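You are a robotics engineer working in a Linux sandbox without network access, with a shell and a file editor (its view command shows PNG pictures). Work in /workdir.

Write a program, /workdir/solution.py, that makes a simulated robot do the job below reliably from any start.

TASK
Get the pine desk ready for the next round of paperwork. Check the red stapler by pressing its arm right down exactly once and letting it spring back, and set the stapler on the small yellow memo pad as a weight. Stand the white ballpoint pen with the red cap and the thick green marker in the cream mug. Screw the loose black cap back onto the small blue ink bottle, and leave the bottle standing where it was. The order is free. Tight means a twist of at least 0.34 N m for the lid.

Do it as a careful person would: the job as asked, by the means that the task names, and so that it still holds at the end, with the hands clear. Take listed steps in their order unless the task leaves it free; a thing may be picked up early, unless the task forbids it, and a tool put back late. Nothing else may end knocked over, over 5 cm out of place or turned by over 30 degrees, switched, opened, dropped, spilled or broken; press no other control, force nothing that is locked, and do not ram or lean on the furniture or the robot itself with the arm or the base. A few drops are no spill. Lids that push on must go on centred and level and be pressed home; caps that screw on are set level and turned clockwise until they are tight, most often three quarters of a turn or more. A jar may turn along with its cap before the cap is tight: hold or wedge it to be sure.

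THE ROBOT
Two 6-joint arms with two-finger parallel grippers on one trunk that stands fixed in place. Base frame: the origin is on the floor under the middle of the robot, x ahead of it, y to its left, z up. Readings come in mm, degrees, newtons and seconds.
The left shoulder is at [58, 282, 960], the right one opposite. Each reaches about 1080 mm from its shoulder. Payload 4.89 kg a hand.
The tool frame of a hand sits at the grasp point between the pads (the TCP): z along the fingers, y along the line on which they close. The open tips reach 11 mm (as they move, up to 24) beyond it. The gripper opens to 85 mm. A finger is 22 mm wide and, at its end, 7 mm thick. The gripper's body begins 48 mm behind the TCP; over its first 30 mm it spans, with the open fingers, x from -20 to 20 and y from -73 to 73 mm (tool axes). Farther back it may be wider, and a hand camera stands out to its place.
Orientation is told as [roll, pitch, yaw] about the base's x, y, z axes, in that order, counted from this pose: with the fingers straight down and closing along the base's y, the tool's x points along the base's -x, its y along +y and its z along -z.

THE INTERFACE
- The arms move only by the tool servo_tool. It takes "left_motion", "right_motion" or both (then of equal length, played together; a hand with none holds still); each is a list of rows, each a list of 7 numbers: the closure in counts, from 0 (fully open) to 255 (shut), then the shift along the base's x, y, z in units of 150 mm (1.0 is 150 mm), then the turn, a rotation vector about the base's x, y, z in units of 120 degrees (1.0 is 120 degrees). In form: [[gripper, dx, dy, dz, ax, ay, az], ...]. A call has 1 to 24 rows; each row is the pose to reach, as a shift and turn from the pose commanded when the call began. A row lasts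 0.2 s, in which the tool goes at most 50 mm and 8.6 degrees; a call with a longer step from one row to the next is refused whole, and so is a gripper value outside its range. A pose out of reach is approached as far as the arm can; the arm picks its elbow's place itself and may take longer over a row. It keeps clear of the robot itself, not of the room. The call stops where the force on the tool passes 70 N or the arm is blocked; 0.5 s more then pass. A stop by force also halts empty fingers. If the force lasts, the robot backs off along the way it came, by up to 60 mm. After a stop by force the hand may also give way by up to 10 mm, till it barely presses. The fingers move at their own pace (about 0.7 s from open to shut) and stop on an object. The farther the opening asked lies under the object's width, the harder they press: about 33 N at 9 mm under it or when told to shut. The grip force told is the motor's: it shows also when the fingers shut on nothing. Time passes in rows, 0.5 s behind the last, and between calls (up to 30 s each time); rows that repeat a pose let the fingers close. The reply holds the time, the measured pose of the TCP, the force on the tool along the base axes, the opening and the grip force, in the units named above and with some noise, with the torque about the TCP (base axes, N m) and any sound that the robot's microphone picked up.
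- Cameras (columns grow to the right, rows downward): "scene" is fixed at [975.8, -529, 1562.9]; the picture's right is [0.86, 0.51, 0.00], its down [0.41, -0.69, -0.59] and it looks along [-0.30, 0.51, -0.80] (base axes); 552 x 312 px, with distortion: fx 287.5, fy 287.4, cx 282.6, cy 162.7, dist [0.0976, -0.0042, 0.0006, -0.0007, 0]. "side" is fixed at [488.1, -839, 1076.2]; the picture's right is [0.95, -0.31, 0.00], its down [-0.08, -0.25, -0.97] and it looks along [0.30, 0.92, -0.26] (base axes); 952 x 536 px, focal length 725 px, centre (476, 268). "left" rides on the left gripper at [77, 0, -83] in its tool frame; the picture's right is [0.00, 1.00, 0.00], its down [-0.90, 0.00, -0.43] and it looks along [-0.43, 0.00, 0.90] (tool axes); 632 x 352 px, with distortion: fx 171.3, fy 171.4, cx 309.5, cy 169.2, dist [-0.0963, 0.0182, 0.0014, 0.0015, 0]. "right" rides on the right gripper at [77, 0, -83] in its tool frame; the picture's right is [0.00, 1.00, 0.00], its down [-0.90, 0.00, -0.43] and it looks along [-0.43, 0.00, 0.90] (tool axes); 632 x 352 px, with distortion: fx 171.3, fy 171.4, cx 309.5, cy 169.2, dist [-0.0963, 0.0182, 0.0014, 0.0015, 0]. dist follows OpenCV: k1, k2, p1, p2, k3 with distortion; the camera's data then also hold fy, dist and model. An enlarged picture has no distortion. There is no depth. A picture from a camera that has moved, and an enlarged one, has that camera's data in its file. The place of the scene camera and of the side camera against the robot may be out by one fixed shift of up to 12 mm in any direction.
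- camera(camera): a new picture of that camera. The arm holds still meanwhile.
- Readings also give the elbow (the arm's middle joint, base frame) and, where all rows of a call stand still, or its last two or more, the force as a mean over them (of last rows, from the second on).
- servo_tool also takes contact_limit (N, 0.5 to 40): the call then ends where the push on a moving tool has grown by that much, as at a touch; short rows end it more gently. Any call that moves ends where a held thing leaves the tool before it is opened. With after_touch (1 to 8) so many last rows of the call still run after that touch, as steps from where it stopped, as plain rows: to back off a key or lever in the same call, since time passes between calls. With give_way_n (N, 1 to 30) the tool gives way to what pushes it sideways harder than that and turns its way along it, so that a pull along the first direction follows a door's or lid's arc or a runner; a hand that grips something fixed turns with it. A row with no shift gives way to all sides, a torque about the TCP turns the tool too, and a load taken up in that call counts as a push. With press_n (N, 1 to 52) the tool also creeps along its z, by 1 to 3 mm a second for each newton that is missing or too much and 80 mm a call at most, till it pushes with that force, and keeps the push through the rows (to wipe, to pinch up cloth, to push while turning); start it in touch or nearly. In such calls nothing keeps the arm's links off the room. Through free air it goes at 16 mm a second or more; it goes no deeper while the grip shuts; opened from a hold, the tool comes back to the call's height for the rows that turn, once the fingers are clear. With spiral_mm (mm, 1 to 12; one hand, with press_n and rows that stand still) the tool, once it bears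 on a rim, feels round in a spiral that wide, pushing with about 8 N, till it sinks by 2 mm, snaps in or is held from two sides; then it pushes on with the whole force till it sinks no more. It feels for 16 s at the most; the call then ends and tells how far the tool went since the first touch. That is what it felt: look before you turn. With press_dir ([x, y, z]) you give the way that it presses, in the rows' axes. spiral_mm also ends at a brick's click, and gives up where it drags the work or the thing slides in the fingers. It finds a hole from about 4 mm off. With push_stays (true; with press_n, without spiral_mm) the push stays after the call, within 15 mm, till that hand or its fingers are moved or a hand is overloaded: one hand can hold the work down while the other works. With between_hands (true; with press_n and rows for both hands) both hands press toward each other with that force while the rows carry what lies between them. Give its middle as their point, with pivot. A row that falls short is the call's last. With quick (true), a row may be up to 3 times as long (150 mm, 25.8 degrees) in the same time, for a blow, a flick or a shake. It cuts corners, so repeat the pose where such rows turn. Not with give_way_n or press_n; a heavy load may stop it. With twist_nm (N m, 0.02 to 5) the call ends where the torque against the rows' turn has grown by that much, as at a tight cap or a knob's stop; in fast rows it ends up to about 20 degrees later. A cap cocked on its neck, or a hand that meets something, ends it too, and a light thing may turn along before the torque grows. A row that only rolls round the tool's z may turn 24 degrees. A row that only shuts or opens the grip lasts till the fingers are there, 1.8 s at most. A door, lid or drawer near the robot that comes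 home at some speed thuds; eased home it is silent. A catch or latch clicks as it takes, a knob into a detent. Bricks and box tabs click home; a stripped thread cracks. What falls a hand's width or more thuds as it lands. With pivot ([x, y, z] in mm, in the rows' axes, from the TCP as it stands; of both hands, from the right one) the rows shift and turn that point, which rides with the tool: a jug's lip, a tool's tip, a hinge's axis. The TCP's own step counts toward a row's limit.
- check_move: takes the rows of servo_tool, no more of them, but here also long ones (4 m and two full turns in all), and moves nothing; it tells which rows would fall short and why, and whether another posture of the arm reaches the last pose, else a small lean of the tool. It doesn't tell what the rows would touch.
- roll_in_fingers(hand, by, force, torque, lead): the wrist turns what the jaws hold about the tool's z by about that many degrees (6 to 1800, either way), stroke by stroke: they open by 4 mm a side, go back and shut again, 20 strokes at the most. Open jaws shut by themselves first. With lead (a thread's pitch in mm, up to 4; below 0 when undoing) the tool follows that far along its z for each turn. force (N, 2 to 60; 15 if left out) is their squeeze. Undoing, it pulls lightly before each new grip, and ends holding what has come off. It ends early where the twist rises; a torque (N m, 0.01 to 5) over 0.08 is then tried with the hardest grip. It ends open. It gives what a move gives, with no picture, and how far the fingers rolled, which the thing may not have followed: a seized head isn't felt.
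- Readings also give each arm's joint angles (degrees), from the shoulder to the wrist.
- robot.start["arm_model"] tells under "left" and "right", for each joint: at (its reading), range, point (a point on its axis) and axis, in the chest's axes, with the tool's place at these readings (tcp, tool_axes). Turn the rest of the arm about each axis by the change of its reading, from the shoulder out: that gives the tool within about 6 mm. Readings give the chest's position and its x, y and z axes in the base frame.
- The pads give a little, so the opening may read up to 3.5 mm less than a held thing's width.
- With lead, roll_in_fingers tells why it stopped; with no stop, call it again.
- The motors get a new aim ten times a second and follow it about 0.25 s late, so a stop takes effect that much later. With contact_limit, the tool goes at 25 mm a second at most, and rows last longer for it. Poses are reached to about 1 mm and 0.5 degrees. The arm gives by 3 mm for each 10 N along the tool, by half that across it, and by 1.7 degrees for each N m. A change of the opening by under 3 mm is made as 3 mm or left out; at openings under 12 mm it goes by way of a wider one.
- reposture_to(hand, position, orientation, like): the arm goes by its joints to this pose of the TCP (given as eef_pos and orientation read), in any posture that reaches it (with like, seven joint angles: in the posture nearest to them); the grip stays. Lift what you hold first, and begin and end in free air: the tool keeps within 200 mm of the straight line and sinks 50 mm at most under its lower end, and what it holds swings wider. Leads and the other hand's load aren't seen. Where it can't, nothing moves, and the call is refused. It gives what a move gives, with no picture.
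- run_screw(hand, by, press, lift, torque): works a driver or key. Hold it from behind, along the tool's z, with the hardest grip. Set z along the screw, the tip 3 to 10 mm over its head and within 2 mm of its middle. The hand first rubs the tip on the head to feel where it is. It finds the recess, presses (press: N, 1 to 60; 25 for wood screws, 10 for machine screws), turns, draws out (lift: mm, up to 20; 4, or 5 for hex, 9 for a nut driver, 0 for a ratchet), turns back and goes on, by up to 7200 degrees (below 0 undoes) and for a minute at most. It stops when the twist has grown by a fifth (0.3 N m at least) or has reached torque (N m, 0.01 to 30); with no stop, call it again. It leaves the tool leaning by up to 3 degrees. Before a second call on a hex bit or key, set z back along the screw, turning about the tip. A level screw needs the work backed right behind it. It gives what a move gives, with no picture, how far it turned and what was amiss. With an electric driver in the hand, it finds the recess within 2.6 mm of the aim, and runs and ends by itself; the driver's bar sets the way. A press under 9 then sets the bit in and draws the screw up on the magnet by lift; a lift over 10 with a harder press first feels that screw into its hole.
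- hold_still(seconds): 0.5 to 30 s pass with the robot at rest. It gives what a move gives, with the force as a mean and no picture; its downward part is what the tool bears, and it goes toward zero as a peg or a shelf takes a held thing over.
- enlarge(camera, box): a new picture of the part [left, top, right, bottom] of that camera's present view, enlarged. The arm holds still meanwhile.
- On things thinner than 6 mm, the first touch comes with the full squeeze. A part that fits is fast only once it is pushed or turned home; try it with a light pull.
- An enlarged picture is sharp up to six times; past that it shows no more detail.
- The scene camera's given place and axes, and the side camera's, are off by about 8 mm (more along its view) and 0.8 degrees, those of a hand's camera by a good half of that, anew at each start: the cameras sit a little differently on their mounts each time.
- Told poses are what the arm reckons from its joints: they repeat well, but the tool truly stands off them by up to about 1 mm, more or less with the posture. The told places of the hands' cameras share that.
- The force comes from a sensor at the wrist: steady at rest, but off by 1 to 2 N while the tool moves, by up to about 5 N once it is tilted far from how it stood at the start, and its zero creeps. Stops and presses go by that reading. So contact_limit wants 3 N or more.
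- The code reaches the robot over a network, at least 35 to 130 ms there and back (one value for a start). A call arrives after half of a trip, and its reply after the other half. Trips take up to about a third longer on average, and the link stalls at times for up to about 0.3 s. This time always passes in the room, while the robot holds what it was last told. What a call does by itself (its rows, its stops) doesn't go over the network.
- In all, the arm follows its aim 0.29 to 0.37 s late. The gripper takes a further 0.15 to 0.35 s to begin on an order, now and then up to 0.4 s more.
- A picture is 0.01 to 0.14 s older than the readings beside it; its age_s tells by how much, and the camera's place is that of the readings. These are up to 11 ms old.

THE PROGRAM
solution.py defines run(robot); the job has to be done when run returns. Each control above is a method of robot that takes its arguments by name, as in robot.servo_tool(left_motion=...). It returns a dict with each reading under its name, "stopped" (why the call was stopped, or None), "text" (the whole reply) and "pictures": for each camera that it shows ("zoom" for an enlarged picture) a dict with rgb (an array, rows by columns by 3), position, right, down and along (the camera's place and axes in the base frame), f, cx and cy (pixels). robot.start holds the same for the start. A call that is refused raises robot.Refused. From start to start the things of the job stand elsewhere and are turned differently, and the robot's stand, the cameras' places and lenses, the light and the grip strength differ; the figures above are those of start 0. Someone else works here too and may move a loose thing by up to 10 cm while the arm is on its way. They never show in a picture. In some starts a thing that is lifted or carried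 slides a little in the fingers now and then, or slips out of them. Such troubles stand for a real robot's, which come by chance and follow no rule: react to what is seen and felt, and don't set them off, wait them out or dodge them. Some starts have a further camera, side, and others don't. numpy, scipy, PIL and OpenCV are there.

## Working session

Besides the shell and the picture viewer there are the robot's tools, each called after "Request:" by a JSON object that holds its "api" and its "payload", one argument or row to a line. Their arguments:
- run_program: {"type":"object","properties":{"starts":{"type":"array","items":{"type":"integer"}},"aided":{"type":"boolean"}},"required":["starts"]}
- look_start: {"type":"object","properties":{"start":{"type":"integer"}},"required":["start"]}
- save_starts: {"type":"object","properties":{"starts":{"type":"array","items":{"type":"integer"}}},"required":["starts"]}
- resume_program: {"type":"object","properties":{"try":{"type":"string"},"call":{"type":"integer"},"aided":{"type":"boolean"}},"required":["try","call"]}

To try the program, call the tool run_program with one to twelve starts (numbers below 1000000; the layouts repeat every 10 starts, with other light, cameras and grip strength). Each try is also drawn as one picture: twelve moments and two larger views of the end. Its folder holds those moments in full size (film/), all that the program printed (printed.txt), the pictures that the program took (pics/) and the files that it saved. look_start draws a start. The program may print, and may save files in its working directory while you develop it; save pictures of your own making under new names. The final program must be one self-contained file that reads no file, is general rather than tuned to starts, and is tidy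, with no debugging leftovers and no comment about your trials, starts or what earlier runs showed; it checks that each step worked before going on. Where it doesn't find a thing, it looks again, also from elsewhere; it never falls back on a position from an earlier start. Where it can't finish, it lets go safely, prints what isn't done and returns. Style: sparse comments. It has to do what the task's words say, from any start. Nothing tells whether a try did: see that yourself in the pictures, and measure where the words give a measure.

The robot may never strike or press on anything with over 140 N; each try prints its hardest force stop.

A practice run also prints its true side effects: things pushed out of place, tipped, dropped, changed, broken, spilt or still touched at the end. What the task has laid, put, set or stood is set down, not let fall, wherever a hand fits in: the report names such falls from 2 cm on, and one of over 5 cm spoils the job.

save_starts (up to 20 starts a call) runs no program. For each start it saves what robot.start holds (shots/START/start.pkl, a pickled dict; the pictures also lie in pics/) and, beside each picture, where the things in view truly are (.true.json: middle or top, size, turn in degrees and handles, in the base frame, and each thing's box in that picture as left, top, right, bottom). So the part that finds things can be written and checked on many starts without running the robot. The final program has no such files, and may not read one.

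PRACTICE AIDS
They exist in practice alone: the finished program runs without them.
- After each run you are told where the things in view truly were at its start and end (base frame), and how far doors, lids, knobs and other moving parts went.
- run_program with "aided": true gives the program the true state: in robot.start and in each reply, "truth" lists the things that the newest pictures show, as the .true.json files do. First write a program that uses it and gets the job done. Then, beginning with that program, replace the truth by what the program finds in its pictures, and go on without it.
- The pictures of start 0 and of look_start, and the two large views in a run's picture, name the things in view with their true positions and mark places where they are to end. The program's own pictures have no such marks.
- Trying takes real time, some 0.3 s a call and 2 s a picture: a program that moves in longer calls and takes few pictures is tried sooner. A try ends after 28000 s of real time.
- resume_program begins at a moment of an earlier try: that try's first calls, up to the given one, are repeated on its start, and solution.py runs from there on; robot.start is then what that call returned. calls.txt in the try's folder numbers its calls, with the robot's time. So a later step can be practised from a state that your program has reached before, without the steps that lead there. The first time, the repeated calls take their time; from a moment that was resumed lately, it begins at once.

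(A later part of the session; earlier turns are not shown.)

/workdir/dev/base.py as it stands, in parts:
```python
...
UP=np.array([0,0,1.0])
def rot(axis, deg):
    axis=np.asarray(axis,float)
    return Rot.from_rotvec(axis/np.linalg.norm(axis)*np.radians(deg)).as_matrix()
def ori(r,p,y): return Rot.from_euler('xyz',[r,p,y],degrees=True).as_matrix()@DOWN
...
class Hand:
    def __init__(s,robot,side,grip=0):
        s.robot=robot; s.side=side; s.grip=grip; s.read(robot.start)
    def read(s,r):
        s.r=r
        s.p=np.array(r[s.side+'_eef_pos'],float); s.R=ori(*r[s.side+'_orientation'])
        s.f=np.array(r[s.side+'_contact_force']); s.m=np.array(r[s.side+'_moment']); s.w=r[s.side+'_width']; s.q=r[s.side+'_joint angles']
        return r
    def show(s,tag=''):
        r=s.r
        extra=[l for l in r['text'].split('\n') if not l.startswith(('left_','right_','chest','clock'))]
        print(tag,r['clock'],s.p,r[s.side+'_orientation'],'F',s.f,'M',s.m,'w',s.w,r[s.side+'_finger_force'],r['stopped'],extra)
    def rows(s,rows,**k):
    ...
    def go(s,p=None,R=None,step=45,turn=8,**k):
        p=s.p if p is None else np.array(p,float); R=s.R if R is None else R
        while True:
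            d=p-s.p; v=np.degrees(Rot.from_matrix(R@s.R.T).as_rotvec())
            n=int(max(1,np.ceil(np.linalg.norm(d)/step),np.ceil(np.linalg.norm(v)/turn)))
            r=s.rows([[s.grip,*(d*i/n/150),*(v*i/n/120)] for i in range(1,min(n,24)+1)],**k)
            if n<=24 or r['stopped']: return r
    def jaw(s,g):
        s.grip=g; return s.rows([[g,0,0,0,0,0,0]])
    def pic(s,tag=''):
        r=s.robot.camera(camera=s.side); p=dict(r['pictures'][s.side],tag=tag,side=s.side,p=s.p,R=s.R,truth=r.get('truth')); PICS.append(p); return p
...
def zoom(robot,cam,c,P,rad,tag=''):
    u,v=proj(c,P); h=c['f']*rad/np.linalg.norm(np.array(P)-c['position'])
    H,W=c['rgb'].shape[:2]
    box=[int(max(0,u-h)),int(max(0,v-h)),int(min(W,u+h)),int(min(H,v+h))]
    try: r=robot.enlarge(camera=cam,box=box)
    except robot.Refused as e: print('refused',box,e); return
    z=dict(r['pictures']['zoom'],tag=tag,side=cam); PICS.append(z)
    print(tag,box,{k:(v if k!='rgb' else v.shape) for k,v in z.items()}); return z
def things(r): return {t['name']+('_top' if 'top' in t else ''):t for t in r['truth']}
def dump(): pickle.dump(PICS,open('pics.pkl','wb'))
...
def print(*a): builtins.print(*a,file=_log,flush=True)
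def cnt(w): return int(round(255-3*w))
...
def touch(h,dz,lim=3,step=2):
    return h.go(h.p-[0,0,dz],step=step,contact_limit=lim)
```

Request:
{"api": "run_program", "payload": {
  "starts": [0],
  "aided": true
}}

```text
start 0: the program ran to its end; ended at 109 s after 70 calls; force stops 0; side effects: ink bottle n1 is still touched; ink bottle n1/cap is still touched; picture: runs/004_start0/film.png
truly, at the start (base frame, mm): stapler arm middle [843.0, -35.0, 784.0], turned to -0.0 degrees (shut 0.0, open 7.0); stapler middle [849.0, -35.0, 765.0], turned -92.0 degrees; memo pad middle [874.0, 134.0, 752.0], turned -92.0 degrees; ballpoint pen middle [736.0, -140.0, 752.0], turned 88.0 degrees; mug top [783.0, -233.0, 755.0], turned -92.0 degrees; marker middle [777.0, -373.0, 755.0], turned 96.0 degrees; ink bottle middle [748.0, 312.0, 774.0], turned -30.0 degrees; mug middle [782.0, -251.0, 795.0], turned -92.0 degrees; lid middle [743.0, 98.0, 753.0], turned -92.0 degrees; green phone stand back rest middle [981.0, 218.0, 798.0], turned to 27.0 degrees (shut 10.0, open 84.0); green phone stand middle [982.0, 218.0, 755.0], turned -92.0 degrees; tape dispenser middle [790.0, 601.0, 779.0], turned 178.0 degrees; blue phone stand back rest middle [975.0, -324.0, 798.0], turned to 27.0 degrees (shut 10.0, open 84.0); tape roll middle [791.0, 638.0, 787.0], turned -92.0 degrees
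truly, at the end (base frame, mm): stapler arm middle [843.0, -35.0, 784.0], turned to -0.0 degrees (shut 0.0, open 7.0); stapler middle [849.0, -35.0, 765.0], turned -92.0 degrees; memo pad middle [874.0, 134.0, 752.0], turned -92.0 degrees; ballpoint pen middle [736.0, -140.0, 752.0], turned 88.0 degrees; mug top [783.0, -233.0, 755.0], turned -92.0 degrees; marker middle [777.0, -373.0, 755.0], turned 96.0 degrees; ink bottle middle [747.0, 312.0, 774.0], turned -27.0 degrees; lid middle [747.0, 312.0, 799.0], turned 29.0 degrees; green phone stand back rest middle [981.0, 218.0, 798.0], turned to 27.0 degrees (shut 10.0, open 84.0); green phone stand middle [982.0, 218.0, 755.0], turned -92.0 degrees; mug middle [782.0, -251.0, 795.0], turned -92.0 degrees; pine desk left first drawer middle [914.0, 463.0, 622.0], slid to 0.0 (shut 0.0, open 400.0); tape dispenser middle [790.0, 601.0, 779.0], turned 178.0 degrees; magnifier light switch middle [1001.0, 473.0, 768.0], slid to 0.0 (shut 0.0, open 12.0); keyboard control key middle [1023.0, 162.0, 768.0], slid to -0.0 (shut 0.0, open 3.0); letter middle [932.0, 570.0, 801.0], turned -2.0 degrees
truly, parts that move: stapler arm turns from 0 (shut) to 7 (open) degrees: -0 at the start, -0 to -0 on the way, -0 at the end; green phone stand back rest turns from 10 (shut) to 84 (open) degrees: 27 at the start, 27 to 27 on the way, 27 at the end; blue phone stand back rest turns from 10 (shut) to 84 (open) degrees: 27 at the start, 27 to 27 on the way, 27 at the end; keyboard control key slides from 0 (shut) to 3 (open) mm: -0 at the start, -0 to -0 on the way, -0 at the end; keyboard shift key slides from 0 (shut) to 3 (open) mm: -0 at the start, -0 to -0 on the way, -0 at the end; keyboard z key slides from 0 (shut) to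 3 (open) mm: -0 at the start, -0 to -0 on the way, -0 at the end; keyboard x key slides from 0 (shut) to 3 (open) mm: -0 at the start, -0 to -0 on the way, -0 at the end; keyboard space key slides from 0 (shut) to 3 (open) mm: -0 at the start, -0 to -0 on the way, -0 at the end
```

```bash
cd /workdir; cat > lg <<'E'
#!/bin/bash
d=$(ls -d /workdir/runs/* | tail -${1:-1} | head -1); echo $d
grep -v "'position'" $d/log.txt | sed -E "s/\"(left|right) joints allow[^\"]*\"//; s/'//g; s/\.0\b//g; s/ +/ /g; s/foot_top_z/z/g; s/centre/c/g" | cut -c1-330; tail -5 $d/printed.txt
E
chmod +x lg; ./lg
```

```text
/workdir/runs/004_start0
touch 85 7.5 [749.3 200. 758.5] [0, 0, 0] F [-0.2 0. 0.9] M [ 0. -0.03 0.02] w 85 0.2 stopped in row 14 (left hand): the force on the tool changed by as much as was asked; the commanded pose now lies on the rows line, as far along as the tool got [, "stopped in row 14 (left hand): the force on the tool changed by as much as was 
touch 60 13.7 [749.5 200.3 766.4] [0, 0, 0] F [0.2 0.2 0.7] M [-0.02 0.03 0.02] w 60.5 0.1 stopped in row 10 (left hand): the force on the tool changed by as much as was asked; the commanded pose now lies on the rows line, as far along as the tool got [, "stopped in row 10 (left hand): the force on the tool changed by as much as
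touch 0 19.6 [750.1 200.8 771.6] [0, 0, 0] F [0. 0. 0.7] M [-0.02 0.04 0.03] w 0 26.6 stopped in row 7 (left hand): the force on the tool changed by as much as was asked; the commanded pose now lies on the rows line, as far along as the tool got [, "stopped in row 7 (left hand): the force on the tool changed by as much as was as
touch 15 25 [750.7 199.9 771.6] [0, 0, 0] F [ 1. -0.4 0.2] M [0.06 0.16 0.02] w 14.7 0.1 stopped in row 7 (left hand): the force on the tool changed by as much as was asked; the commanded pose now lies on the rows line, as far along as the tool got [, "stopped in row 7 (left hand): the force on the tool changed by as much as was
touch 30 30.5 [750.6 200.1 771.2] [0, 0, 0] F [ 0.4 -0.4 0.5] M [0.05 0.08 0.03] w 30.1 0 stopped in row 8 (left hand): the force on the tool changed by as much as was asked; the commanded pose now lies on the rows line, as far along as the tool got [, "stopped in row 8 (left hand): the force on the tool changed by as much as wa
touch 42 36.2 [750.5 200. 770. ] [-0.1, 0, 0] F [ 0.7 -0.6 0.9] M [0.06 0.15 0.01] w 42 0.1 stopped in row 8 (left hand): the force on the tool changed by as much as was asked; the commanded pose now lies on the rows line, as far along as the tool got [, "stopped in row 8 (left hand): the force on the tool changed by as much as 
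hold 37.3 [750.6 200.1 770. ] [-0.1, -0.1, 0] F [ 1. -0.3 0.5] M [0.03 0.13 0.01] w 42 0.2 None []
1mm 38.3 [750.1 199.7 770. ] [0, -0.1, 0] F [1.1 0.2 2.9] M [0.03 0.16 0.01] w 42 0.1 None []
1mm 39.3 [750.1 199.7 770. ] [0, 0, 0] F [ 0.7 -0.1 5.2] M [0.07 0.18 0.01] w 42 0 None []
1mm 40.3 [750.1 199.7 770. ] [0, 0, 0] F [-0.4 0.3 7.2] M [0.05 0.15 0.01] w 42 0.3 None []
at 43.7 [742.7 97.7 772.8] [-0.3, -0.1, 0] F [ 0.7 0.8 -0.3] M [-0.11 0.09 0.02] w 42 0 None []
grip 45 [742.8 97.8 772.8] [-0.4, -0.1, 0] F [ 0.3 0.8 -0.1] M [-0.11 0.04 0.03] w 29.7 20.1 None []
 [(lid, {c: [743, 98, 753], yaw: -92, tilt: 0, z: [748, 759]})]
lift 46.2 [742.9 97.9 843.1] [0.1, 0.2, 0] F [ 0.7 -0.2 -0.3] M [ 0.01 0.07 -0.02] w 29.7 19 None []
 [(lid, {c: [743, 98, 823], yaw: -92, tilt: 1, z: [818, 829]})]
over 49.5 [748.3 312. 830.7] [-0.1, 0.1, 0] F [ 0.8 0.5 -0.5] M [-0.09 0.09 0.02] w 29.7 18.9 None []
 [(lid, {c: [748, 312, 811], yaw: -92, tilt: 0, z: [805, 816]}), (ink bottle, {c: [748, 312, 774], yaw: -30, tilt: 0, z: [748, 801]})]
on 52.7 [748. 312.3 821.5] [-0.1, 0.1, 0] F [ 0.8 -0.1 0.7] M [0.05 0.1 0. ] w 29.7 19.7 stopped in row 12 (left hand): the force on the tool changed by as much as was asked; the commanded pose now lies on the rows line, as far along as the tool got [, "stopped in row 12 (left hand): the force on the tool changed by as much as w
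 [(lid, {c: [748, 312, 802], yaw: -92, tilt: 0, z: [796, 807]}), (ink bottle, {c: [748, 312, 774], yaw: -30, tilt: 0, z: [748, 801]})]
press 54.3 [748. 312.4 821.5] [-0.2, 0, -0.1] F [-2.4 0.6 10.8] M [-0.09 0.15 -0.02] w 29.7 19 None []
 [(lid, {c: [748, 312, 802], yaw: -92, tilt: 0, z: [796, 807]}), (ink bottle, {c: [748, 312, 774], yaw: -30, tilt: 0, z: [748, 801]})]
turn 56 [748.7 312.6 820.7] [-0.1, -0.2, -49.6] F [-1.3 1.6 15.6] M [-0.06 0.14 0.06] w 29.7 19.2 None []
 [(lid, {c: [749, 313, 801], yaw: -141, tilt: 0, z: [795, 807]}), (ink bottle, {c: [749, 313, 774], yaw: -33, tilt: 0, z: [748, 801]})]
turn 57.9 [748.9 312.5 820.2] [-0.1, -0.1, -99.6] F [-0.7 1.4 14.1] M [0.01 0.25 0.05] w 29.7 19.4 None []
 [(lid, {c: [749, 312, 801], yaw: 169, tilt: 0, z: [795, 806]}), (ink bottle, {c: [749, 312, 774], yaw: -33, tilt: 0, z: [748, 801]})]
turn 59.6 [748.8 312.4 819.7] [-0.2, 0.2, -149.6] F [-1. 1.5 13.8] M [-0.01 0.07 0.04] w 29.7 19.9 None []
 [(lid, {c: [749, 312, 800], yaw: 119, tilt: 0, z: [794, 805]}), (ink bottle, {c: [749, 312, 774], yaw: -33, tilt: 0, z: [748, 801]})]
open 61.5 [748.8 312.4 819.7] [-0.2, 0.1, -149.7] F [-0.1 0.1 0. ] M [-0.04 -0.02 0. ] w 39.9 0.1 None []
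 [(lid, {c: [749, 312, 800], yaw: 118, tilt: 0, z: [794, 805]}), (ink bottle, {c: [749, 312, 774], yaw: -33, tilt: 0, z: [748, 801]})]
regrip 68.2 [746.8 311.6 812.2] [0.2, 0.2, -0.1] F [0.9 0.3 0.1] M [-0.03 0.11 0. ] w 29.7 26.2 None []
turn 70 [748.9 312.4 811.5] [0, -0.1, -50] F [ 0. 1.5 13.5] M [0.02 0.23 0.06] w 29.7 26.1 None []
 [(lid, {c: [750, 311, 799], yaw: 69, tilt: 0, z: [794, 805]}), (ink bottle, {c: [750, 311, 774], yaw: -39, tilt: 0, z: [748, 801]})]
turn 71.8 [748.8 311.1 811.3] [0.6, -0.1, -100] F [ 1.3 -0.3 13.7] M [-0.05 -0.03 0.08] w 29.7 26.5 None []
 [(lid, {c: [748, 309, 799], yaw: 19, tilt: 1, z: [793, 805]}), (ink bottle, {c: [749, 309, 774], yaw: -48, tilt: 1, z: [747, 801]})]
turn 73.6 [748.2 311. 811. ] [0.1, 0.1, -150] F [-2.4 -1.7 17.1] M [0.02 0.25 0.14] w 29.7 25.8 None []
 [(lid, {c: [746, 310, 799], yaw: -31, tilt: 0, z: [793, 804]}), (ink bottle, {c: [746, 310, 774], yaw: -94, tilt: 0, z: [748, 801]})]
open 75.4 [748.2 311. 811. ] [0.1, 0.1, -150.1] F [0.6 0. 0.4] M [-0.02 0.07 0.01] w 40.9 0 None []
 [(lid, {c: [746, 310, 799], yaw: -31, tilt: 0, z: [793, 804]}), (ink bottle, {c: [746, 310, 774], yaw: -94, tilt: 0, z: [748, 801]})]
regrip 81.6 [747. 312.6 811.1] [0.1, 0, -0.1] F [0.5 0.4 1. ] M [-0.14 0.04 0. ] w 29 26 None []
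turn 83.8 [748. 311.6 811. ] [0.1, -0.5, -49.9] F [ 1. -1. 14.3] M [-0.28 0.21 0.12] w 29 26.2 None []
 [(lid, {c: [748, 312, 799], yaw: -81, tilt: 0, z: [793, 804]}), (ink bottle, {c: [748, 312, 774], yaw: -142, tilt: 0, z: [748, 801]})]
turn 85.6 [747.8 311.9 811. ] [0.2, -0.4, -100] F [ 0.5 -1.2 14. ] M [-0.04 0.27 0.11] w 29 25.8 None []
 [(lid, {c: [748, 312, 799], yaw: -131, tilt: 0, z: [793, 804]}), (ink bottle, {c: [748, 312, 774], yaw: 169, tilt: 0, z: [748, 801]})]
turn 87.3 [747.8 312.2 811. ] [0.2, -0.1, -149.9] F [-1.4 -1.8 14.9] M [0.08 0.18 0.12] w 29 25.9 None []
 [(lid, {c: [748, 313, 799], yaw: 179, tilt: 0, z: [793, 804]}), (ink bottle, {c: [748, 313, 774], yaw: 121, tilt: 0, z: [748, 801]})]
open 89.2 [747.7 312.2 811. ] [0.1, -0.1, -150] F [ 0.4 -0.4 0.3] M [0.06 0.05 0. ] w 40.2 0.2 None []
 [(lid, {c: [748, 313, 799], yaw: 179, tilt: 0, z: [793, 804]}), (ink bottle, {c: [748, 313, 774], yaw: 121, tilt: 0, z: [748, 801]})]
regrip 95.3 [747.3 312.6 810.8] [0.1, -0.3, 0] F [ 0.6 -0.4 0.2] M [0.05 0.05 0.01] w 29.7 26.1 None []
turn 97.5 [749.3 311.1 810.6] [0, -0.5, -50.1] F [ 1.8 -3. 14. ] M [-0.26 0.19 0.1 ] w 29.7 26.2 None []
 [(lid, {c: [750, 310, 799], yaw: 129, tilt: 0, z: [793, 804]}), (ink bottle, {c: [750, 310, 774], yaw: 71, tilt: 0, z: [748, 801]})]
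turn 99.3 [748. 312. 810.9] [0, -0.4, -99.6] F [-2.1 -0.7 15.2] M [-0.08 0.26 0.14] w 29.7 26.2 None []
 [(lid, {c: [748, 311, 799], yaw: 80, tilt: 0, z: [793, 804]}), (ink bottle, {c: [748, 311, 774], yaw: 22, tilt: 0, z: [748, 801]})]
turn 101.1 [748.2 312.3 810.9] [0, -0.2, -149.9] F [-2.4 -0.8 15. ] M [-0.05 0.14 0.13] w 29.7 26.5 None []
 [(lid, {c: [747, 311, 799], yaw: 29, tilt: 0, z: [793, 804]}), (ink bottle, {c: [747, 311, 774], yaw: -27, tilt: 0, z: [748, 801]})]
open 103.1 [748.2 312.3 810.9] [0, -0.3, -149.9] F [ 0.2 -0.1 -0.1] M [-0.02 0. 0.01] w 40.2 0 None []
 [(lid, {c: [747, 311, 799], yaw: 29, tilt: 0, z: [793, 804]}), (ink bottle, {c: [747, 311, 774], yaw: -27, tilt: 0, z: [748, 801]})]
regrip 109.4 [747.6 312. 810.8] [0, 0.3, -0.3] F [-0.1 0.1 0.4] M [-0.1 0.02 0. ] w 29 26.7 None []
```

```bash
cd /workdir; sed -n '38,52p' runs/004_start0/calls.txt | cut -c1-400; python3 -c "
import pickle,cv2,numpy as np
P=pickle.load(open('runs/004_start0/pics.pkl','rb'))
ims=[cv2.resize(p['rgb'],(632,352)) for p in P[:6]]
cv2.imwrite('v/b.png',np.vstack([np.hstack(ims[i:i+2]) for i in range(0,6,2)])[...,::-1])
"
```

```text
38 49.6 s camera
39 49.8 s enlarge
40 52.7 s servo_tool
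41 52.9 s enlarge
42 54.3 s servo_tool
43 56.0 s servo_tool
44 57.9 s servo_tool
45 59.6 s servo_tool
46 61.5 s servo_tool
47 61.6 s enlarge
48 66.2 s servo_tool
49 68.2 s servo_tool
50 70.0 s servo_tool
51 71.8 s servo_tool
52 73.6 s servo_tool
```

View /workdir/v/b.png

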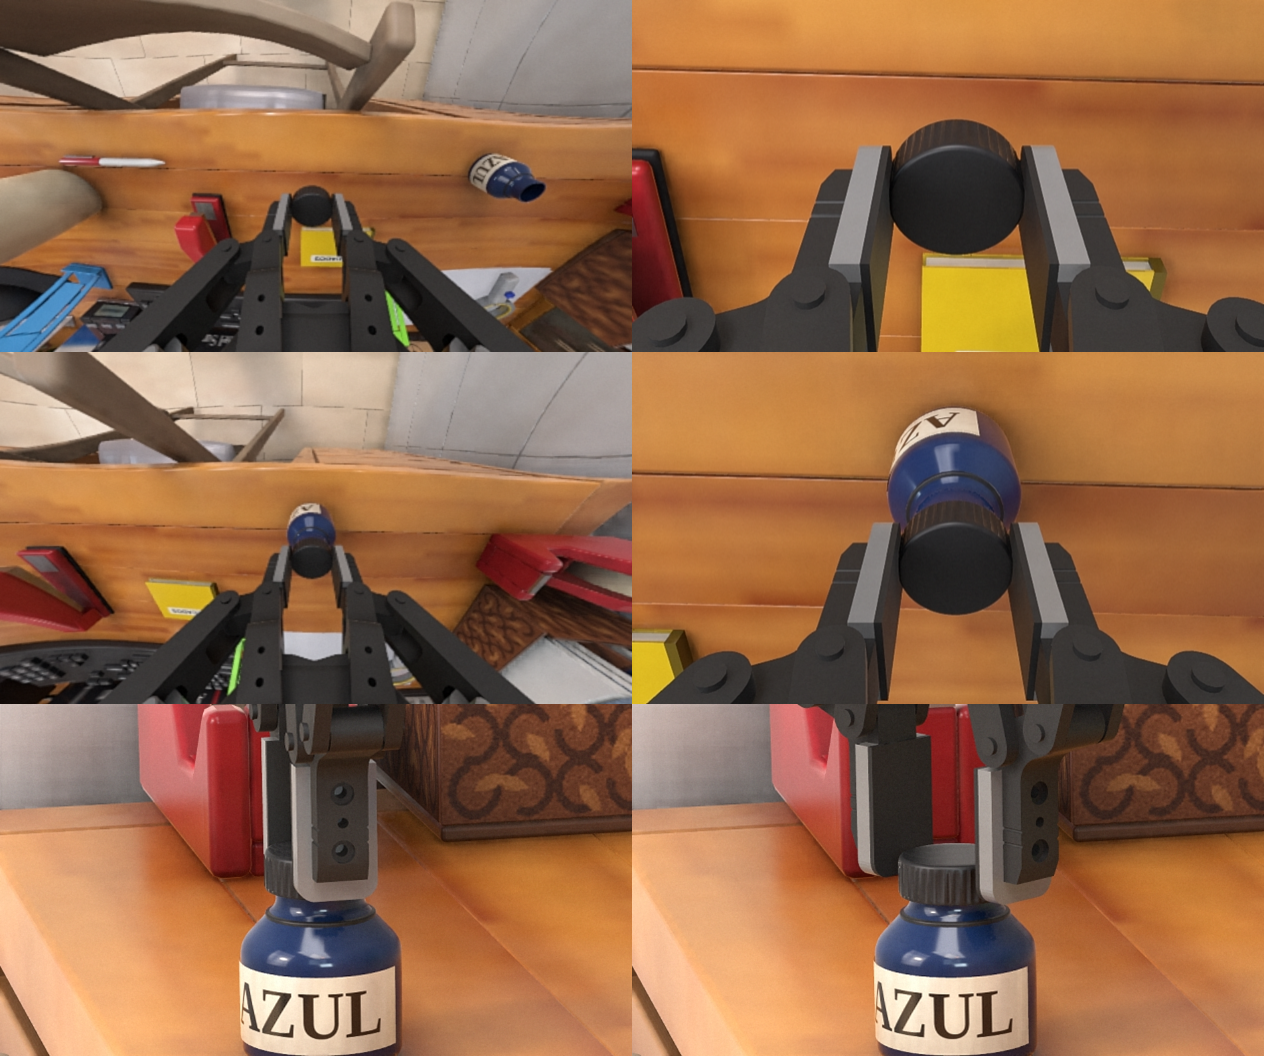

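```bash
cd /workdir; python3 - <<'E'
s=open('dev/base.py').read()
s=s.replace("s.grip=grip; s.read(robot.start)","s.grip=grip; s.read(robot.start); s.sync()\n    def sync(s): s.cp=s.p.copy(); s.cR=s.R.copy()")
s=s.replace("""        p=s.p if p is None else np.array(p,float); R=s.R if R is None else R""","""        p=s.cp if p is None else np.array(p,float); R=s.cR if R is None else R""")
s=s.replace("d=p-s.p; v=np.degrees(Rot.from_matrix(R@s.R.T).as_rotvec())","d=p-s.cp; v=np.degrees(Rot.from_matrix(R@s.cR.T).as_rotvec())")
s=s.replace("            if n<=24 or","            t=min(n,24)/n; s.cp=s.cp+d*t; s.cR=Rot.from_rotvec(np.radians(v*t)).as_matrix()@s.cR\n            if r['stopped']: s.sync()\n            if n<=24 or")
s=s.replace("r['stopped'],extra)","[e[:110] for e in extra if 'joints allow' not in e],s.q)").replace("h.go(h.p-","h.go(h.cp-")
open('dev/base.py','w').write(s)
E
cat > dev/e3.py <<'E'
def rel(h):
    T=things(h.r); a,b=T['lid'],T['ink bottle']; print('     rel',(a['yaw']-b['yaw'])%360,b['yaw'],b['centre'],b['tilt'],a['foot_top_z'])
def run(robot):
    T=things(robot.start)
    L=Hand(robot,'left',cnt(24)); R=Hand(robot,'right'); z0=748
    side=robot.camera(camera='side')['pictures']['side']; L.pic()
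    c=L.cp.copy(); L.jaw(255)
    L.go(c-[0,0,4],step=2); L.show('press')
    L.go(c-[0,0,5.5],ori(0,0,-150)); L.show('turn'); rel(L)
    L.go(c-[0,0,1.5]); L.jaw(cnt(40)); L.go(c-[0,0,3],ori(0,0,120)); L.jaw(255); L.show('regrip')
    y=120
    for dz in (8,13,18,23,26):
        L.go(c-[0,0,dz],step=2); y-=8; L.go(R=ori(0,0,y),turn=4); L.show('hard'); rel(L)
    for i in range(7):
        y-=12; L.go(R=ori(0,0,y),turn=4); L.show('hard'); rel(L)
    L.go([*c[:2],L.p[2]],step=5); L.show('unload')
    h=L.p[2]
    L.go([*c[:2],h+12]); L.show('lift'); L.go([750,100,h+12]); touch(L,15); L.show('down'); L.jaw(cnt(50)); L.go(L.cp+[0,0,40]); rel(L)
    b=np.array([*things(L.r)['ink bottle']['centre'][:2],z0])
    RL=ori(0,-35,-90); RR=ori(0,-45,80)
    L.go(b+[0,0,52]-RL[:,2]*55,RL); L.go(b+[0,0,52]-RL[:,2]*16,RL); L.show('L')
    R.go([750,-100,950],RR); R.go(b+[0,0,70]-RR[:,2]*40,RR); R.jaw(cnt(62)); R.go(b+[0,0,20]-RR[:,2]*8,RR); R.show('R'); R.jaw(255); R.show('R'); L.jaw(255); L.show('L'); rel(L)
    sc=robot.camera(camera='scene')['pictures']['scene']; zoom(robot,'scene',sc,b+[0,0,60],130,'V'); zoom(robot,'side',side,b+[0,0,60],130,'V'); L.pic(); R.pic()
    P=L.cp-b
    for i in range(1,12):
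        Q=rot(UP,-4*i); L.go(b+Q@P,Q@RL); L.show('tw'); print('   R',L.r['right_moment'],L.r['right_contact_force']); rel(L)
    dump()
E
cat dev/base.py dev/e3.py > solution.py
```

```text
(no output)
```

Request:
{"api": "resume_program", "payload": {
  "try": "004_start0",
  "call": 40,
  "aided": true
}}

```text
start 0: the program ran to its end; ended at 126 s after 56 calls; force stops 0; side effects: ink bottle n1 was pushed out of place; ink bottle n1 is still touched; ink bottle n1/cap is still touched; picture: runs/005_start0/film.png
truly, at the start (base frame, mm): stapler arm middle [843.0, -35.0, 784.0], turned to -0.0 degrees (shut 0.0, open 7.0); stapler middle [849.0, -35.0, 765.0], turned -92.0 degrees; memo pad middle [874.0, 134.0, 752.0], turned -92.0 degrees; ballpoint pen middle [736.0, -140.0, 752.0], turned 88.0 degrees; mug top [783.0, -233.0, 755.0], turned -92.0 degrees; marker middle [777.0, -373.0, 755.0], turned 96.0 degrees; ink bottle middle [748.0, 312.0, 774.0], turned -30.0 degrees; mug middle [782.0, -251.0, 795.0], turned -92.0 degrees; lid middle [743.0, 98.0, 753.0], turned -92.0 degrees; green phone stand back rest middle [981.0, 218.0, 798.0], turned to 27.0 degrees (shut 10.0, open 84.0); green phone stand middle [982.0, 218.0, 755.0], turned -92.0 degrees; tape dispenser middle [790.0, 601.0, 779.0], turned 178.0 degrees; blue phone stand back rest middle [975.0, -324.0, 798.0], turned to 27.0 degrees (shut 10.0, open 84.0); tape roll middle [791.0, 638.0, 787.0], turned -92.0 degrees
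truly, at the end (base frame, mm): stapler arm middle [843.0, -35.0, 784.0], turned to -0.0 degrees (shut 0.0, open 7.0); stapler middle [849.0, -35.0, 765.0], turned -92.0 degrees; memo pad middle [874.0, 134.0, 752.0], turned -92.0 degrees; ballpoint pen middle [736.0, -140.0, 752.0], turned 88.0 degrees; mug top [783.0, -233.0, 755.0], turned -92.0 degrees; marker middle [777.0, -373.0, 755.0], turned 96.0 degrees; ink bottle middle [753.0, 95.0, 774.0], turned -45.0 degrees; lid middle [753.0, 95.0, 800.0], turned 66.0 degrees; green phone stand back rest middle [981.0, 218.0, 798.0], turned to 27.0 degrees (shut 10.0, open 84.0); green phone stand middle [982.0, 218.0, 755.0], turned -92.0 degrees; keyboard space key middle [1019.0, 47.0, 768.0], slid to -0.0 (shut 0.0, open 3.0); keyboard control key middle [1023.0, 162.0, 768.0], slid to -0.0 (shut 0.0, open 3.0); keyboard v key middle [1041.0, 70.0, 768.0], slid to -0.0 (shut 0.0, open 3.0); keyboard c key middle [1042.0, 89.0, 768.0], slid to -0.0 (shut 0.0, open 3.0); keyboard b key middle [1041.0, 51.0, 768.0], slid to -0.0 (shut 0.0, open 3.0); keyboard x key middle [1042.0, 108.0, 768.0], slid to -0.0 (shut 0.0, open 3.0)
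truly, parts that move: stapler arm turns from 0 (shut) to 7 (open) degrees: -0 at the start, -0 to -0 on the way, -0 at the end; green phone stand back rest turns from 10 (shut) to 84 (open) degrees: 27 at the start, 27 to 27 on the way, 27 at the end; blue phone stand back rest turns from 10 (shut) to 84 (open) degrees: 27 at the start, 27 to 27 on the way, 27 at the end; keyboard control key slides from 0 (shut) to 3 (open) mm: -0 at the start, -0 to -0 on the way, -0 at the end; keyboard shift key slides from 0 (shut) to 3 (open) mm: -0 at the start, -0 to -0 on the way, -0 at the end; keyboard z key slides from 0 (shut) to 3 (open) mm: -0 at the start, -0 to -0 on the way, -0 at the end; keyboard x key slides from 0 (shut) to 3 (open) mm: -0 at the start, -0 to -0 on the way, -0 at the end; keyboard space key slides from 0 (shut) to 3 (open) mm: -0 at the start, -0 to -0 on the way, -0 at the end
```

```bash
cd /workdir; ./lg | sed -E 's/ \[\] \[.*$//'
```

```text
/workdir/runs/005_start0
press 55.9 [748.3 312. 821.4] [-0.1, 0, -0.1] F [-1.6 0.1 8.9] M [ 0.02 0.17 -0.01] w 29.7 31.8
turn 60.4 [748.8 311.5 820. ] [0.1, -0.1, -149.8] F [ 0.2 -1.8 8.1] M [0. 0.19 0.06] w 29.7 32.2
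 rel 156 -38 [749, 311, 774] 0 [794, 806]
regrip 65.8 [748.1 311.1 819.5] [0.1, -0.1, -173.3] F [ 0.3 -0.4 0.2] M [0.09 0.03 0.01] w 29.7 33.1
hard 68.2 [748.8 310.4 819.7] [-0.3, -0.2, -173.4] F [-1.4 2.7 10.1] M [-0.05 0.1 0.01] w 29.7 32.5 [left hand out of reach, approached as far as the arm can: row 1 (row 1: joint 6 at its end (1 is at the should] [-1.9, 39, 0, 86.7, 125.5, 90.3, -175.3]
 rel 156 -38 [749, 311, 774] 1 [794, 806]
hard 70.8 [749. 309.2 819.9] [-1, 0, -173.9] F [-2.5 5.5 20.8] M [0.09 0.21 0. ] w 29.7 33.2 [left hand out of reach, approached as far as the arm can: row 2 (row 2: joint 6 at its end (1 is at the should] [-1.6, 39.1, 0, 86.5, 125.4, 91, -175.5]
 rel 157 -39 [749, 310, 774] 2 [794, 806]
hard 73.2 [749.3 308.8 819.9] [-1.2, 0.1, -173.9] F [-6.1 7.5 31. ] M [ 0.14 0.22 -0.01] w 29.7 32.2 [left hand out of reach, approached as far as the arm can: row 1 (row 1: joint 6 at its end (1 is at the should] [-1.5, 39.2, 0, 86.4, 125.5, 91.2, -175.4]
 rel 157 -39 [749, 310, 775] 2 [794, 806]
hard 75.8 [750.1 308.5 819.3] [-2.1, 0.8, -174.1] F [-6.7 12.4 40.8] M [0.36 0.15 0.03] w 29.7 32.6 [left hand out of reach, approached as far as the arm can: row 2 (row 2: joint 6 at its end (1 is at the should] [-1.1, 39.2, 0, 86.7, 126.4, 92.2, -175.2]
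 rel 156 -39 [750, 310, 774] 1 [794, 806]
hard 78 [750.7 308. 817.3] [-2.1, 1, -174.1] F [-6.7 11.9 42.9] M [0.37 0.15 0.05] w 29.7 32.8 [left hand out of reach, approached as far as the arm can: row 1 (row 1: joint 6 at its end (1 is at the should] [-1.1, 39.4, 0, 86.7, 126.9, 92.1, -175.2]
 rel 157 -40 [750, 309, 775] 2 [794, 806]
hard 79 [750.7 307.6 817.3] [-2.1, 1.1, -174.1] F [-5.2 12.8 42.3] M [0.41 0.11 0.04] w 29.7 33 [left hand out of reach, approached as far as the arm can: row 1 (row 1: joint 6 at its end (1 is at the should] [-1, 39.4, 0, 86.8, 127, 92.2, -175.1]
 rel 157 -40 [751, 309, 775] 2 [794, 806]
hard 80.2 [751.1 305.2 817.3] [-2.9, 1.2, -174.4] F [-5. 14. 42.8] M [0.44 0.11 0.04] w 29.7 32.8 [left hand out of reach, approached as far as the arm can: row 2 (row 2: joint 6 at its end (1 is at the should] [-0.6, 39.5, 0, 86.6, 127, 93, -175]
 rel 156 -40 [751, 308, 775] 4 [794, 807]
hard 81.4 [751.5 303.7 817.4] [-3.2, 1, -175] F [-2.4 14.3 42.3] M [0.55 0.08 0.06] w 29.7 32.9 [left hand out of reach, approached as far as the arm can: row 2 (row 2: joint 6 at its end (1 is at the should] [-0.3, 39.7, 0, 86.2, 126.6, 93.3, -175.3]
 rel 156 -40 [751, 307, 775] 5 [794, 808]
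hard 82.6 [751.9 301.3 817.6] [-3.8, 1.4, -175.4] F [-1.5 15.7 42.1] M [0.61 0.04 0.01] w 29.7 33.4 [left hand out of reach, approached as far as the arm can: row 2 (row 2: joint 6 at its end (1 is at the should] [0.1, 39.7, 0, 86.3, 127.1, 93.9, -175.2]
 rel 156 -40 [752, 305, 775] 6 [794, 808]
hard 83.6 [752.2 299.3 817.2] [-3.7, 1.5, -175.4] F [ 0.9 14.1 41.6] M [0.51 0.1 0.03] w 30.1 32.9 [left hand out of reach, approached as far as the arm can: row 1 (row 1: joint 6 at its end (1 is at the should] [0.2, 39.7, 0, 86.4, 127.3, 93.8, -175.2]
 rel 155 -40 [752, 304, 776] 8 [794, 809]
hard 84.8 [752.7 297. 816.9] [-4.5, 1.5, -175.8] F [ 0.9 14.4 39.8] M [0.65 0.04 0.01] w 30.4 32.5 [left hand out of reach, approached as far as the arm can: row 2 (row 2: joint 6 at its end (1 is at the should] [0.7, 40, 0, 86, 127, 94.6, -175.1]
 rel 155 -40 [752, 302, 776] 9 [794, 810]
hard 86 [752.2 292.9 815.8] [-4.5, 1.5, -176.2] F [ 0.4 9.9 37.1] M [ 0.46 0. -0.01] w 30.8 33.1 [left hand out of reach, approached as far as the arm can: row 2 (row 2: joint 6 at its end (1 is at the should] [1, 40.1, 0, 86, 127.1, 94.6, -175.2]
 rel 155 -40 [752, 300, 777] 13 [793, 812]
unload 87.9 [748.3 289.8 816.1] [-3.3, 0.3, -176.3] F [-0.3 0.1 0.2] M [-0.03 -0.04 0.02] w 30.8 32.7
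lift 88.9 [748.6 289.9 829.2] [-3.3, 0.4, -176.3] F [ 0. 0.3 -1.8] M [-0.07 -0.01 0. ] w 30.8 32.5
down 94.4 [750.1 79.1 815.8] [-3.3, 0.3, -176.3] F [0.4 0.1 0.1] M [0. 0.07 0.01] w 30.8 33.6 [stopped in row 8 (left hand): the force on the tool changed by as much as was asked; the commanded pose now li] [17.3, 48.4, 0, 69.5, 117, 93.2, -158.9]
 rel 154 -39 [750, 90, 774] 0 [794, 805]
L 101.8 [750.3 97.4 813.7] [-0.4, -35.2, -89.9] F [1.9 0.4 1.3] M [ 0.06 0.18 -0.13] w 50 0
R 110.8 [749.1 83.3 776. ] [-0.1, -45.1, 80.2] F [-2.7 -3.6 7.8] M [ 0.03 -0.19 -0.1 ] w 67.2 7.2
R 113.1 [749.3 83.3 774.4] [0, -45.2, 80.2] F [-4. -4.1 3.2] M [ 0.12 -0.08 -0.03] w 43.8 32.4
L 114.7 [750.8 98.7 814.4] [0.1, -35.1, -90.1] F [5. 1.7 2.9] M [-0.01 0.25 -0.14] w 29.7 33.1
 rel 154 -44 [751, 96, 774] 1 [794, 806]
tw 116.4 [751. 98.7 814.3] [0, -35.1, -93.8] F [4.2 1.9 1.8] M [-0.01 0.13 -0.04] w 29.7 32.3
 R [0.11, -0.21, -0.06] [-4.1, -3.5, 3.7]
 rel 150 -44 [751, 96, 774] 1 [794, 806]
tw 117.4 [751.1 98.7 814.3] [0, -35, -97.8] F [5.5 2.2 1.7] M [-0.02 0.19 -0.08] w 29.7 32.5
 R [0.05, -0.23, -0.12] [-4.7, -3.1, 4]
 rel 146 -44 [751, 96, 774] 1 [794, 806]
tw 118.3 [751.8 98. 814.1] [-0.2, -34.9, -101.8] F [2.6 4.6 2.1] M [ 0.05 0.17 -0.05] w 29.7 33.2
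 R [0.1, -0.13, -0.12] [-3.9, -3.6, 3.5]
 rel 142 -44 [751, 96, 774] 1 [794, 806]
tw 119.3 [752.1 98. 814.1] [-0.3, -35, -105.7] F [1.7 3.5 3.2] M [ 0.03 0.19 -0.1 ] w 29.7 32.6
 R [0.06, -0.06, -0.13] [-0.2, -3.8, 3.3]
 rel 138 -44 [752, 95, 774] 1 [794, 806]
tw 120.4 [752.4 98. 814.1] [-0.5, -35, -109.6] F [-1.1 3.2 0.9] M [ 0.05 0.04 -0.01] w 29.7 32.9
 R [0.02, 0.01, -0.15] [0.6, -3.4, 3.3]
 rel 134 -44 [752, 95, 774] 1 [794, 806]
tw 121.4 [752.5 98.1 814. ] [-0.3, -35.1, -113.7] F [-0.2 4.5 1.5] M [0.04 0.11 0. ] w 29.7 32.8
 R [-0.03, -0.04, -0.17] [0.3, -3.4, 3.4]
 rel 130 -44 [752, 95, 774] 1 [794, 806]
tw 122.4 [752.6 98. 814. ] [-0.4, -35.1, -117.6] F [0.1 4.1 0.5] M [ 0.03 0.21 -0.06] w 29.7 32.8
 R [-0.06, -0.02, -0.16] [0.3, -3.5, 3.7]
 rel 126 -44 [752, 96, 774] 1 [794, 806]
tw 123.4 [753.2 97.6 814. ] [-0.6, -35.1, -121.5] F [-1.6 6.4 0.9] M [ 0.01 0.2 -0.02] w 29.7 32.6
 R [0.02, 0.09, -0.15] [1.6, -4.3, 3.5]
 rel 123 -45 [752, 95, 774] 1 [794, 806]
tw 124.4 [754. 97.2 813.9] [-0.7, -35.2, -125.4] F [-3.3 6.1 2.3] M [-0.02 0.19 0.04] w 29.7 33
 R [0.04, 0.14, -0.22] [2.5, -4.4, 3.1]
 rel 119 -45 [752, 95, 774] 1 [794, 805]
tw 125.4 [754.2 96.8 813.9] [-0.6, -35.1, -129.4] F [-2.1 7.1 0.1] M [-0.06 0.18 0.08] w 29.7 32.6
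 R [0.12, 0.1, -0.27] [2.1, -5.5, 3.1]
 rel 115 -45 [752, 95, 774] 1 [794, 805]
tw 126.4 [754.6 96.5 813.8] [-0.6, -35.2, -133.5] F [-3.8 5.8 1. ] M [ 0.08 0.23 -0.01] w 29.7 33
 R [0.06, 0.13, -0.21] [3.2, -5.2, 2.8]
 rel 111 -45 [753, 95, 774] 1 [794, 805]
```

```bash
cd /workdir; cat > mont <<'E'
#!/usr/bin/env python3
import pickle,cv2,numpy as np,sys,glob
d=sorted(glob.glob('/workdir/runs/*'))[-1]
P=pickle.load(open(d+'/pics.pkl','rb'))
if len(sys.argv)>1: P=[P[int(i)] for i in sys.argv[1:]]
ims=[cv2.resize(p['rgb'],(632,352)) for p in P]
if len(ims)%2: ims.append(ims[0]*0)
cv2.imwrite('/workdir/v/b.png',np.vstack([np.hstack(ims[i:i+2]) for i in range(0,len(ims),2)])[...,::-1])
E
chmod +x mont; ./mont 1 2 3 4
```

```text
(no output)
```

View /workdir/v/b.png

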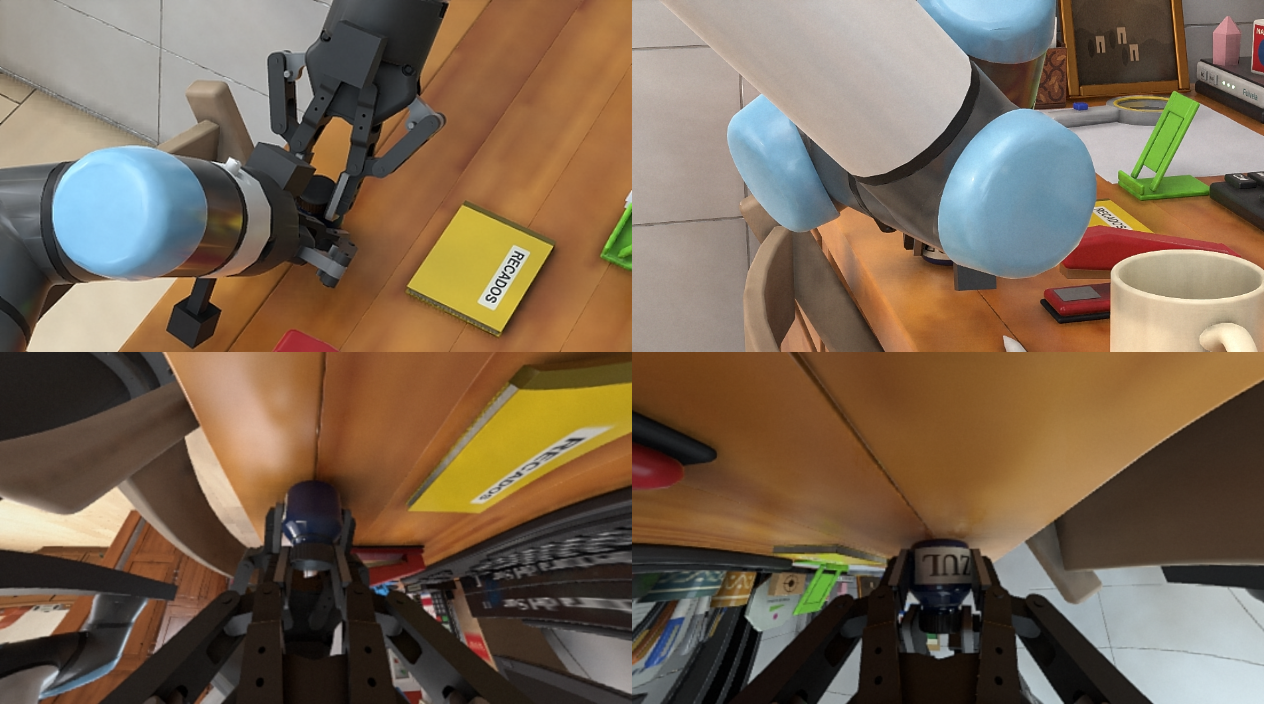

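```bash
cd /workdir; tail -3 runs/005_start0/calls.txt
cat > dev/e4.py <<'E'
def rel(h):
    T=things(h.r); a,b=T['lid'],T['ink bottle']; return (a['yaw']-b['yaw'])%360,b['yaw'],b['centre'],b['tilt']
def run(robot):
    L=Hand(robot,'left',255); R=Hand(robot,'right',255); z0=748
    L.pic(); R.pic()
    def tq(r):
        return [round(r[s+'_moment'][2]+np.cross((np.array(r[s+'_eef_pos'])-b)/1000,r[s+'_contact_force'])[2],2) for s in('left','right')]
    def hold(n=3):
        o=[]
        for i in range(n): o.append(tq(L.read(robot.hold_still(seconds=1))))
        return np.array(o).T.tolist()
    L.jaw(cnt(45)); b=np.array([*things(L.r)['ink bottle']['centre'][:2],z0])
    for st in range(2):
        RL=ori(0,-35,-70); L.go(b+[0,0,52]-RL[:,2]*16,RL); print('tare',hold()); L.jaw(255); print('shut',hold())
        P=L.cp-b
        for a in ((20,35,45) if st==0 else (4,8,12,16,20,24,28,32,36,40,45,50,55,60)):
            Q=rot(UP,-a); L.go(b+Q@P,Q@RL); print(a,tq(L.r),[l for l in L.r['text'].split('\n') if 'ound' in l],hold(2),L.r['left_orientation'],L.f,rel(L))
        L.jaw(cnt(45)); print('open',hold(),rel(L))
E
cat dev/base.py dev/e4.py > solution.py
```

```text
94 124.4 s servo_tool
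95 125.4 s servo_tool
96 126.4 s servo_tool
```

Request:
{"api": "resume_program", "payload": {
  "try": "005_start0",
  "call": 96,
  "aided": true
}}

```text
start 0: the program ran to its end; ended at 244 s after 78 calls; force stops 0; side effects: ink bottle n1 was pushed out of place; ink bottle n1 is still touched; picture: runs/006_start0/film.png
truly, at the start (base frame, mm): stapler arm middle [843.0, -35.0, 784.0], turned to -0.0 degrees (shut 0.0, open 7.0); stapler middle [849.0, -35.0, 765.0], turned -92.0 degrees; memo pad middle [874.0, 134.0, 752.0], turned -92.0 degrees; ballpoint pen middle [736.0, -140.0, 752.0], turned 88.0 degrees; mug top [783.0, -233.0, 755.0], turned -92.0 degrees; marker middle [777.0, -373.0, 755.0], turned 96.0 degrees; ink bottle middle [748.0, 312.0, 774.0], turned -30.0 degrees; mug middle [782.0, -251.0, 795.0], turned -92.0 degrees; lid middle [743.0, 98.0, 753.0], turned -92.0 degrees; green phone stand back rest middle [981.0, 218.0, 798.0], turned to 27.0 degrees (shut 10.0, open 84.0); green phone stand middle [982.0, 218.0, 755.0], turned -92.0 degrees; tape dispenser middle [790.0, 601.0, 779.0], turned 178.0 degrees; blue phone stand back rest middle [975.0, -324.0, 798.0], turned to 27.0 degrees (shut 10.0, open 84.0); tape roll middle [791.0, 638.0, 787.0], turned -92.0 degrees
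truly, at the end (base frame, mm): stapler arm middle [843.0, -35.0, 784.0], turned to -0.0 degrees (shut 0.0, open 7.0); stapler middle [849.0, -35.0, 765.0], turned -92.0 degrees; memo pad middle [874.0, 134.0, 752.0], turned -92.0 degrees; ballpoint pen middle [736.0, -140.0, 752.0], turned 88.0 degrees; mug top [783.0, -233.0, 755.0], turned -92.0 degrees; marker middle [777.0, -373.0, 755.0], turned 96.0 degrees; ink bottle middle [753.0, 100.0, 774.0], turned -57.0 degrees; lid middle [753.0, 100.0, 799.0], turned -24.0 degrees; green phone stand back rest middle [981.0, 218.0, 798.0], turned to 27.0 degrees (shut 10.0, open 84.0); green phone stand middle [982.0, 218.0, 755.0], turned -92.0 degrees; keyboard space key middle [1019.0, 47.0, 768.0], slid to -0.0 (shut 0.0, open 3.0); keyboard control key middle [1023.0, 162.0, 768.0], slid to -0.0 (shut 0.0, open 3.0); keyboard c key middle [1042.0, 89.0, 768.0], slid to -0.0 (shut 0.0, open 3.0); keyboard x key middle [1042.0, 108.0, 768.0], slid to -0.0 (shut 0.0, open 3.0); keyboard v key middle [1041.0, 70.0, 768.0], slid to -0.0 (shut 0.0, open 3.0); keyboard z key middle [1043.0, 127.0, 768.0], slid to -0.0 (shut 0.0, open 3.0)
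truly, parts that move: stapler arm turns from 0 (shut) to 7 (open) degrees: -0 at the start, -0 to -0 on the way, -0 at the end; green phone stand back rest turns from 10 (shut) to 84 (open) degrees: 27 at the start, 27 to 27 on the way, 27 at the end; blue phone stand back rest turns from 10 (shut) to 84 (open) degrees: 27 at the start, 27 to 27 on the way, 27 at the end; pine desk left first drawer slides from 0 (shut) to 400 (open) mm: 0 at the start, 0 to 0 on the way, 0 at the end; magnifier light switch slides from 0 (shut) to 12 (open) mm: 0 at the start, 0 to 0 on the way, 0 at the end; keyboard control key slides from 0 (shut) to 3 (open) mm: -0 at the start, -0 to -0 on the way, -0 at the end; keyboard shift key slides from 0 (shut) to 3 (open) mm: -0 at the start, -0 to -0 on the way, -0 at the end; keyboard space key slides from 0 (shut) to 3 (open) mm: -0 at the start, -0 to -0 on the way, -0 at the end
```

```bash
cd /workdir; ./lg | sed -E 's/np.float64//g'
```

```text
/workdir/runs/006_start0
tare [[-0.12, -0.11, -0.14], [-0.09, -0.1, -0.09]]
shut [[-0.06, -0.04, -0.04], [-0.13, -0.13, -0.12]]
20 [(-0.1), (-0.15)] [] [[-0.09, -0.08], [-0.15, -0.15]] [0.4, -34.9, -90.2] [-1.8 0.2 1.3] (92, -45, [752, 96, 774], 1)
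35 [(-0.12), (-0.19)] [] [[-0.12, -0.15], [-0.2, -0.2]] [0.1, -35, -105.3] [-3.1 0.5 1.1] (76, -45, [753, 96, 774], 0)
45 [(-0.03), (-0.23)] [] [[-0.07, -0.04], [-0.16, -0.19]] [0.3, -35, -115.5] [-3.6 1.4 2.1] (66, -45, [753, 96, 774], 0)
open [[-0.09, -0.1, -0.06], [-0.17, -0.16, -0.12]] (66, -45, [752, 96, 774], 0)
tare [[-0.16, -0.17, -0.13], [-0.08, -0.1, -0.08]]
shut [[-0.09, -0.11, -0.1], [-0.11, -0.11, -0.1]]
4 [(-0.12), (-0.15)] [] [[-0.1, -0.12], [-0.15, -0.15]] [0.1, -35.2, -74] [-0.9 -0.3 1.3] (63, -45, [752, 96, 774], 0)
8 [(-0.04), (-0.13)] [] [[-0.06, -0.07], [-0.13, -0.15]] [0.4, -35, -78.4] [-2.2 -1.4 1.2] (59, -45, [752, 96, 774], 0)
12 [(-0.02), (-0.22)] [] [[-0.03, -0.03], [-0.21, -0.18]] [0.1, -35, -81.7] [-2. -0.8 1.1] (55, -45, [752, 97, 774], 0)
16 [(0.08), (-0.28)] [] [[0.07, 0.07], [-0.28, -0.27]] [0.2, -34.9, -86] [-2.2 -0.9 1. ] (51, -45, [752, 97, 774], 0)
20 [(0.15), (-0.35)] [] [[0.14, 0.12], [-0.37, -0.38]] [0.2, -35.2, -89.8] [-2.1 -0.9 1.5] (47, -45, [752, 97, 774], 0)
24 [(0.27), (-0.5)] [] [[0.24, 0.24], [-0.49, -0.46]] [0.1, -35, -93.7] [-0.5 0.7 0.7] (44, -46, [753, 96, 774], 0)
28 [(0.12), (-0.31)] [] [[0.12, 0.11], [-0.28, -0.29]] [0.1, -34.9, -97.7] [-1.6 2.7 1.5] (43, -49, [753, 97, 774], 0)
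32 [(0.12), (-0.33)] [] [[0.17, 0.14], [-0.33, -0.34]] [0, -35, -101.7] [-1.5 3.9 0.8] (43, -53, [753, 98, 774], 0)
36 [(0.42), (-0.58)] [] [[0.4, 0.4], [-0.59, -0.58]] [0.1, -34.9, -105.3] [-1.2 5.9 -0.5] (42, -55, [754, 98, 774], 1)
40 [(0.43), (-0.62)] [] [[0.44, 0.39], [-0.63, -0.61]] [0.1, -35.2, -109.1] [-0.9 3.9 0.6] (39, -56, [754, 98, 774], 1)
45 [(0.51), (-0.64)] [] [[0.49, 0.5], [-0.63, -0.63]] [0, -35.2, -114.4] [-3. 5.4 1.2] (36, -56, [754, 98, 774], 1)
50 [(0.45), (-0.62)] [] [[0.45, 0.47], [-0.62, -0.59]] [0, -35.1, -119.4] [-2.5 3.9 1.4] (36, -56, [754, 99, 774], 1)
55 [(0.55), (-0.78)] [] [[0.53, 0.51], [-0.74, -0.74]] [0.1, -35, -124.2] [-3.2 4.1 3.2] (35, -57, [754, 99, 774], 1)
60 [(0.61), (-0.81)] [] [[0.59, 0.58], [-0.82, -0.8]] [0, -35, -129.2] [-3. 5.8 0.4] (32, -58, [755, 98, 774], 1)
open [[-0.03, -0.02, -0.03], [-0.06, -0.09, -0.08]] (33, -57, [753, 100, 774], 0)
```

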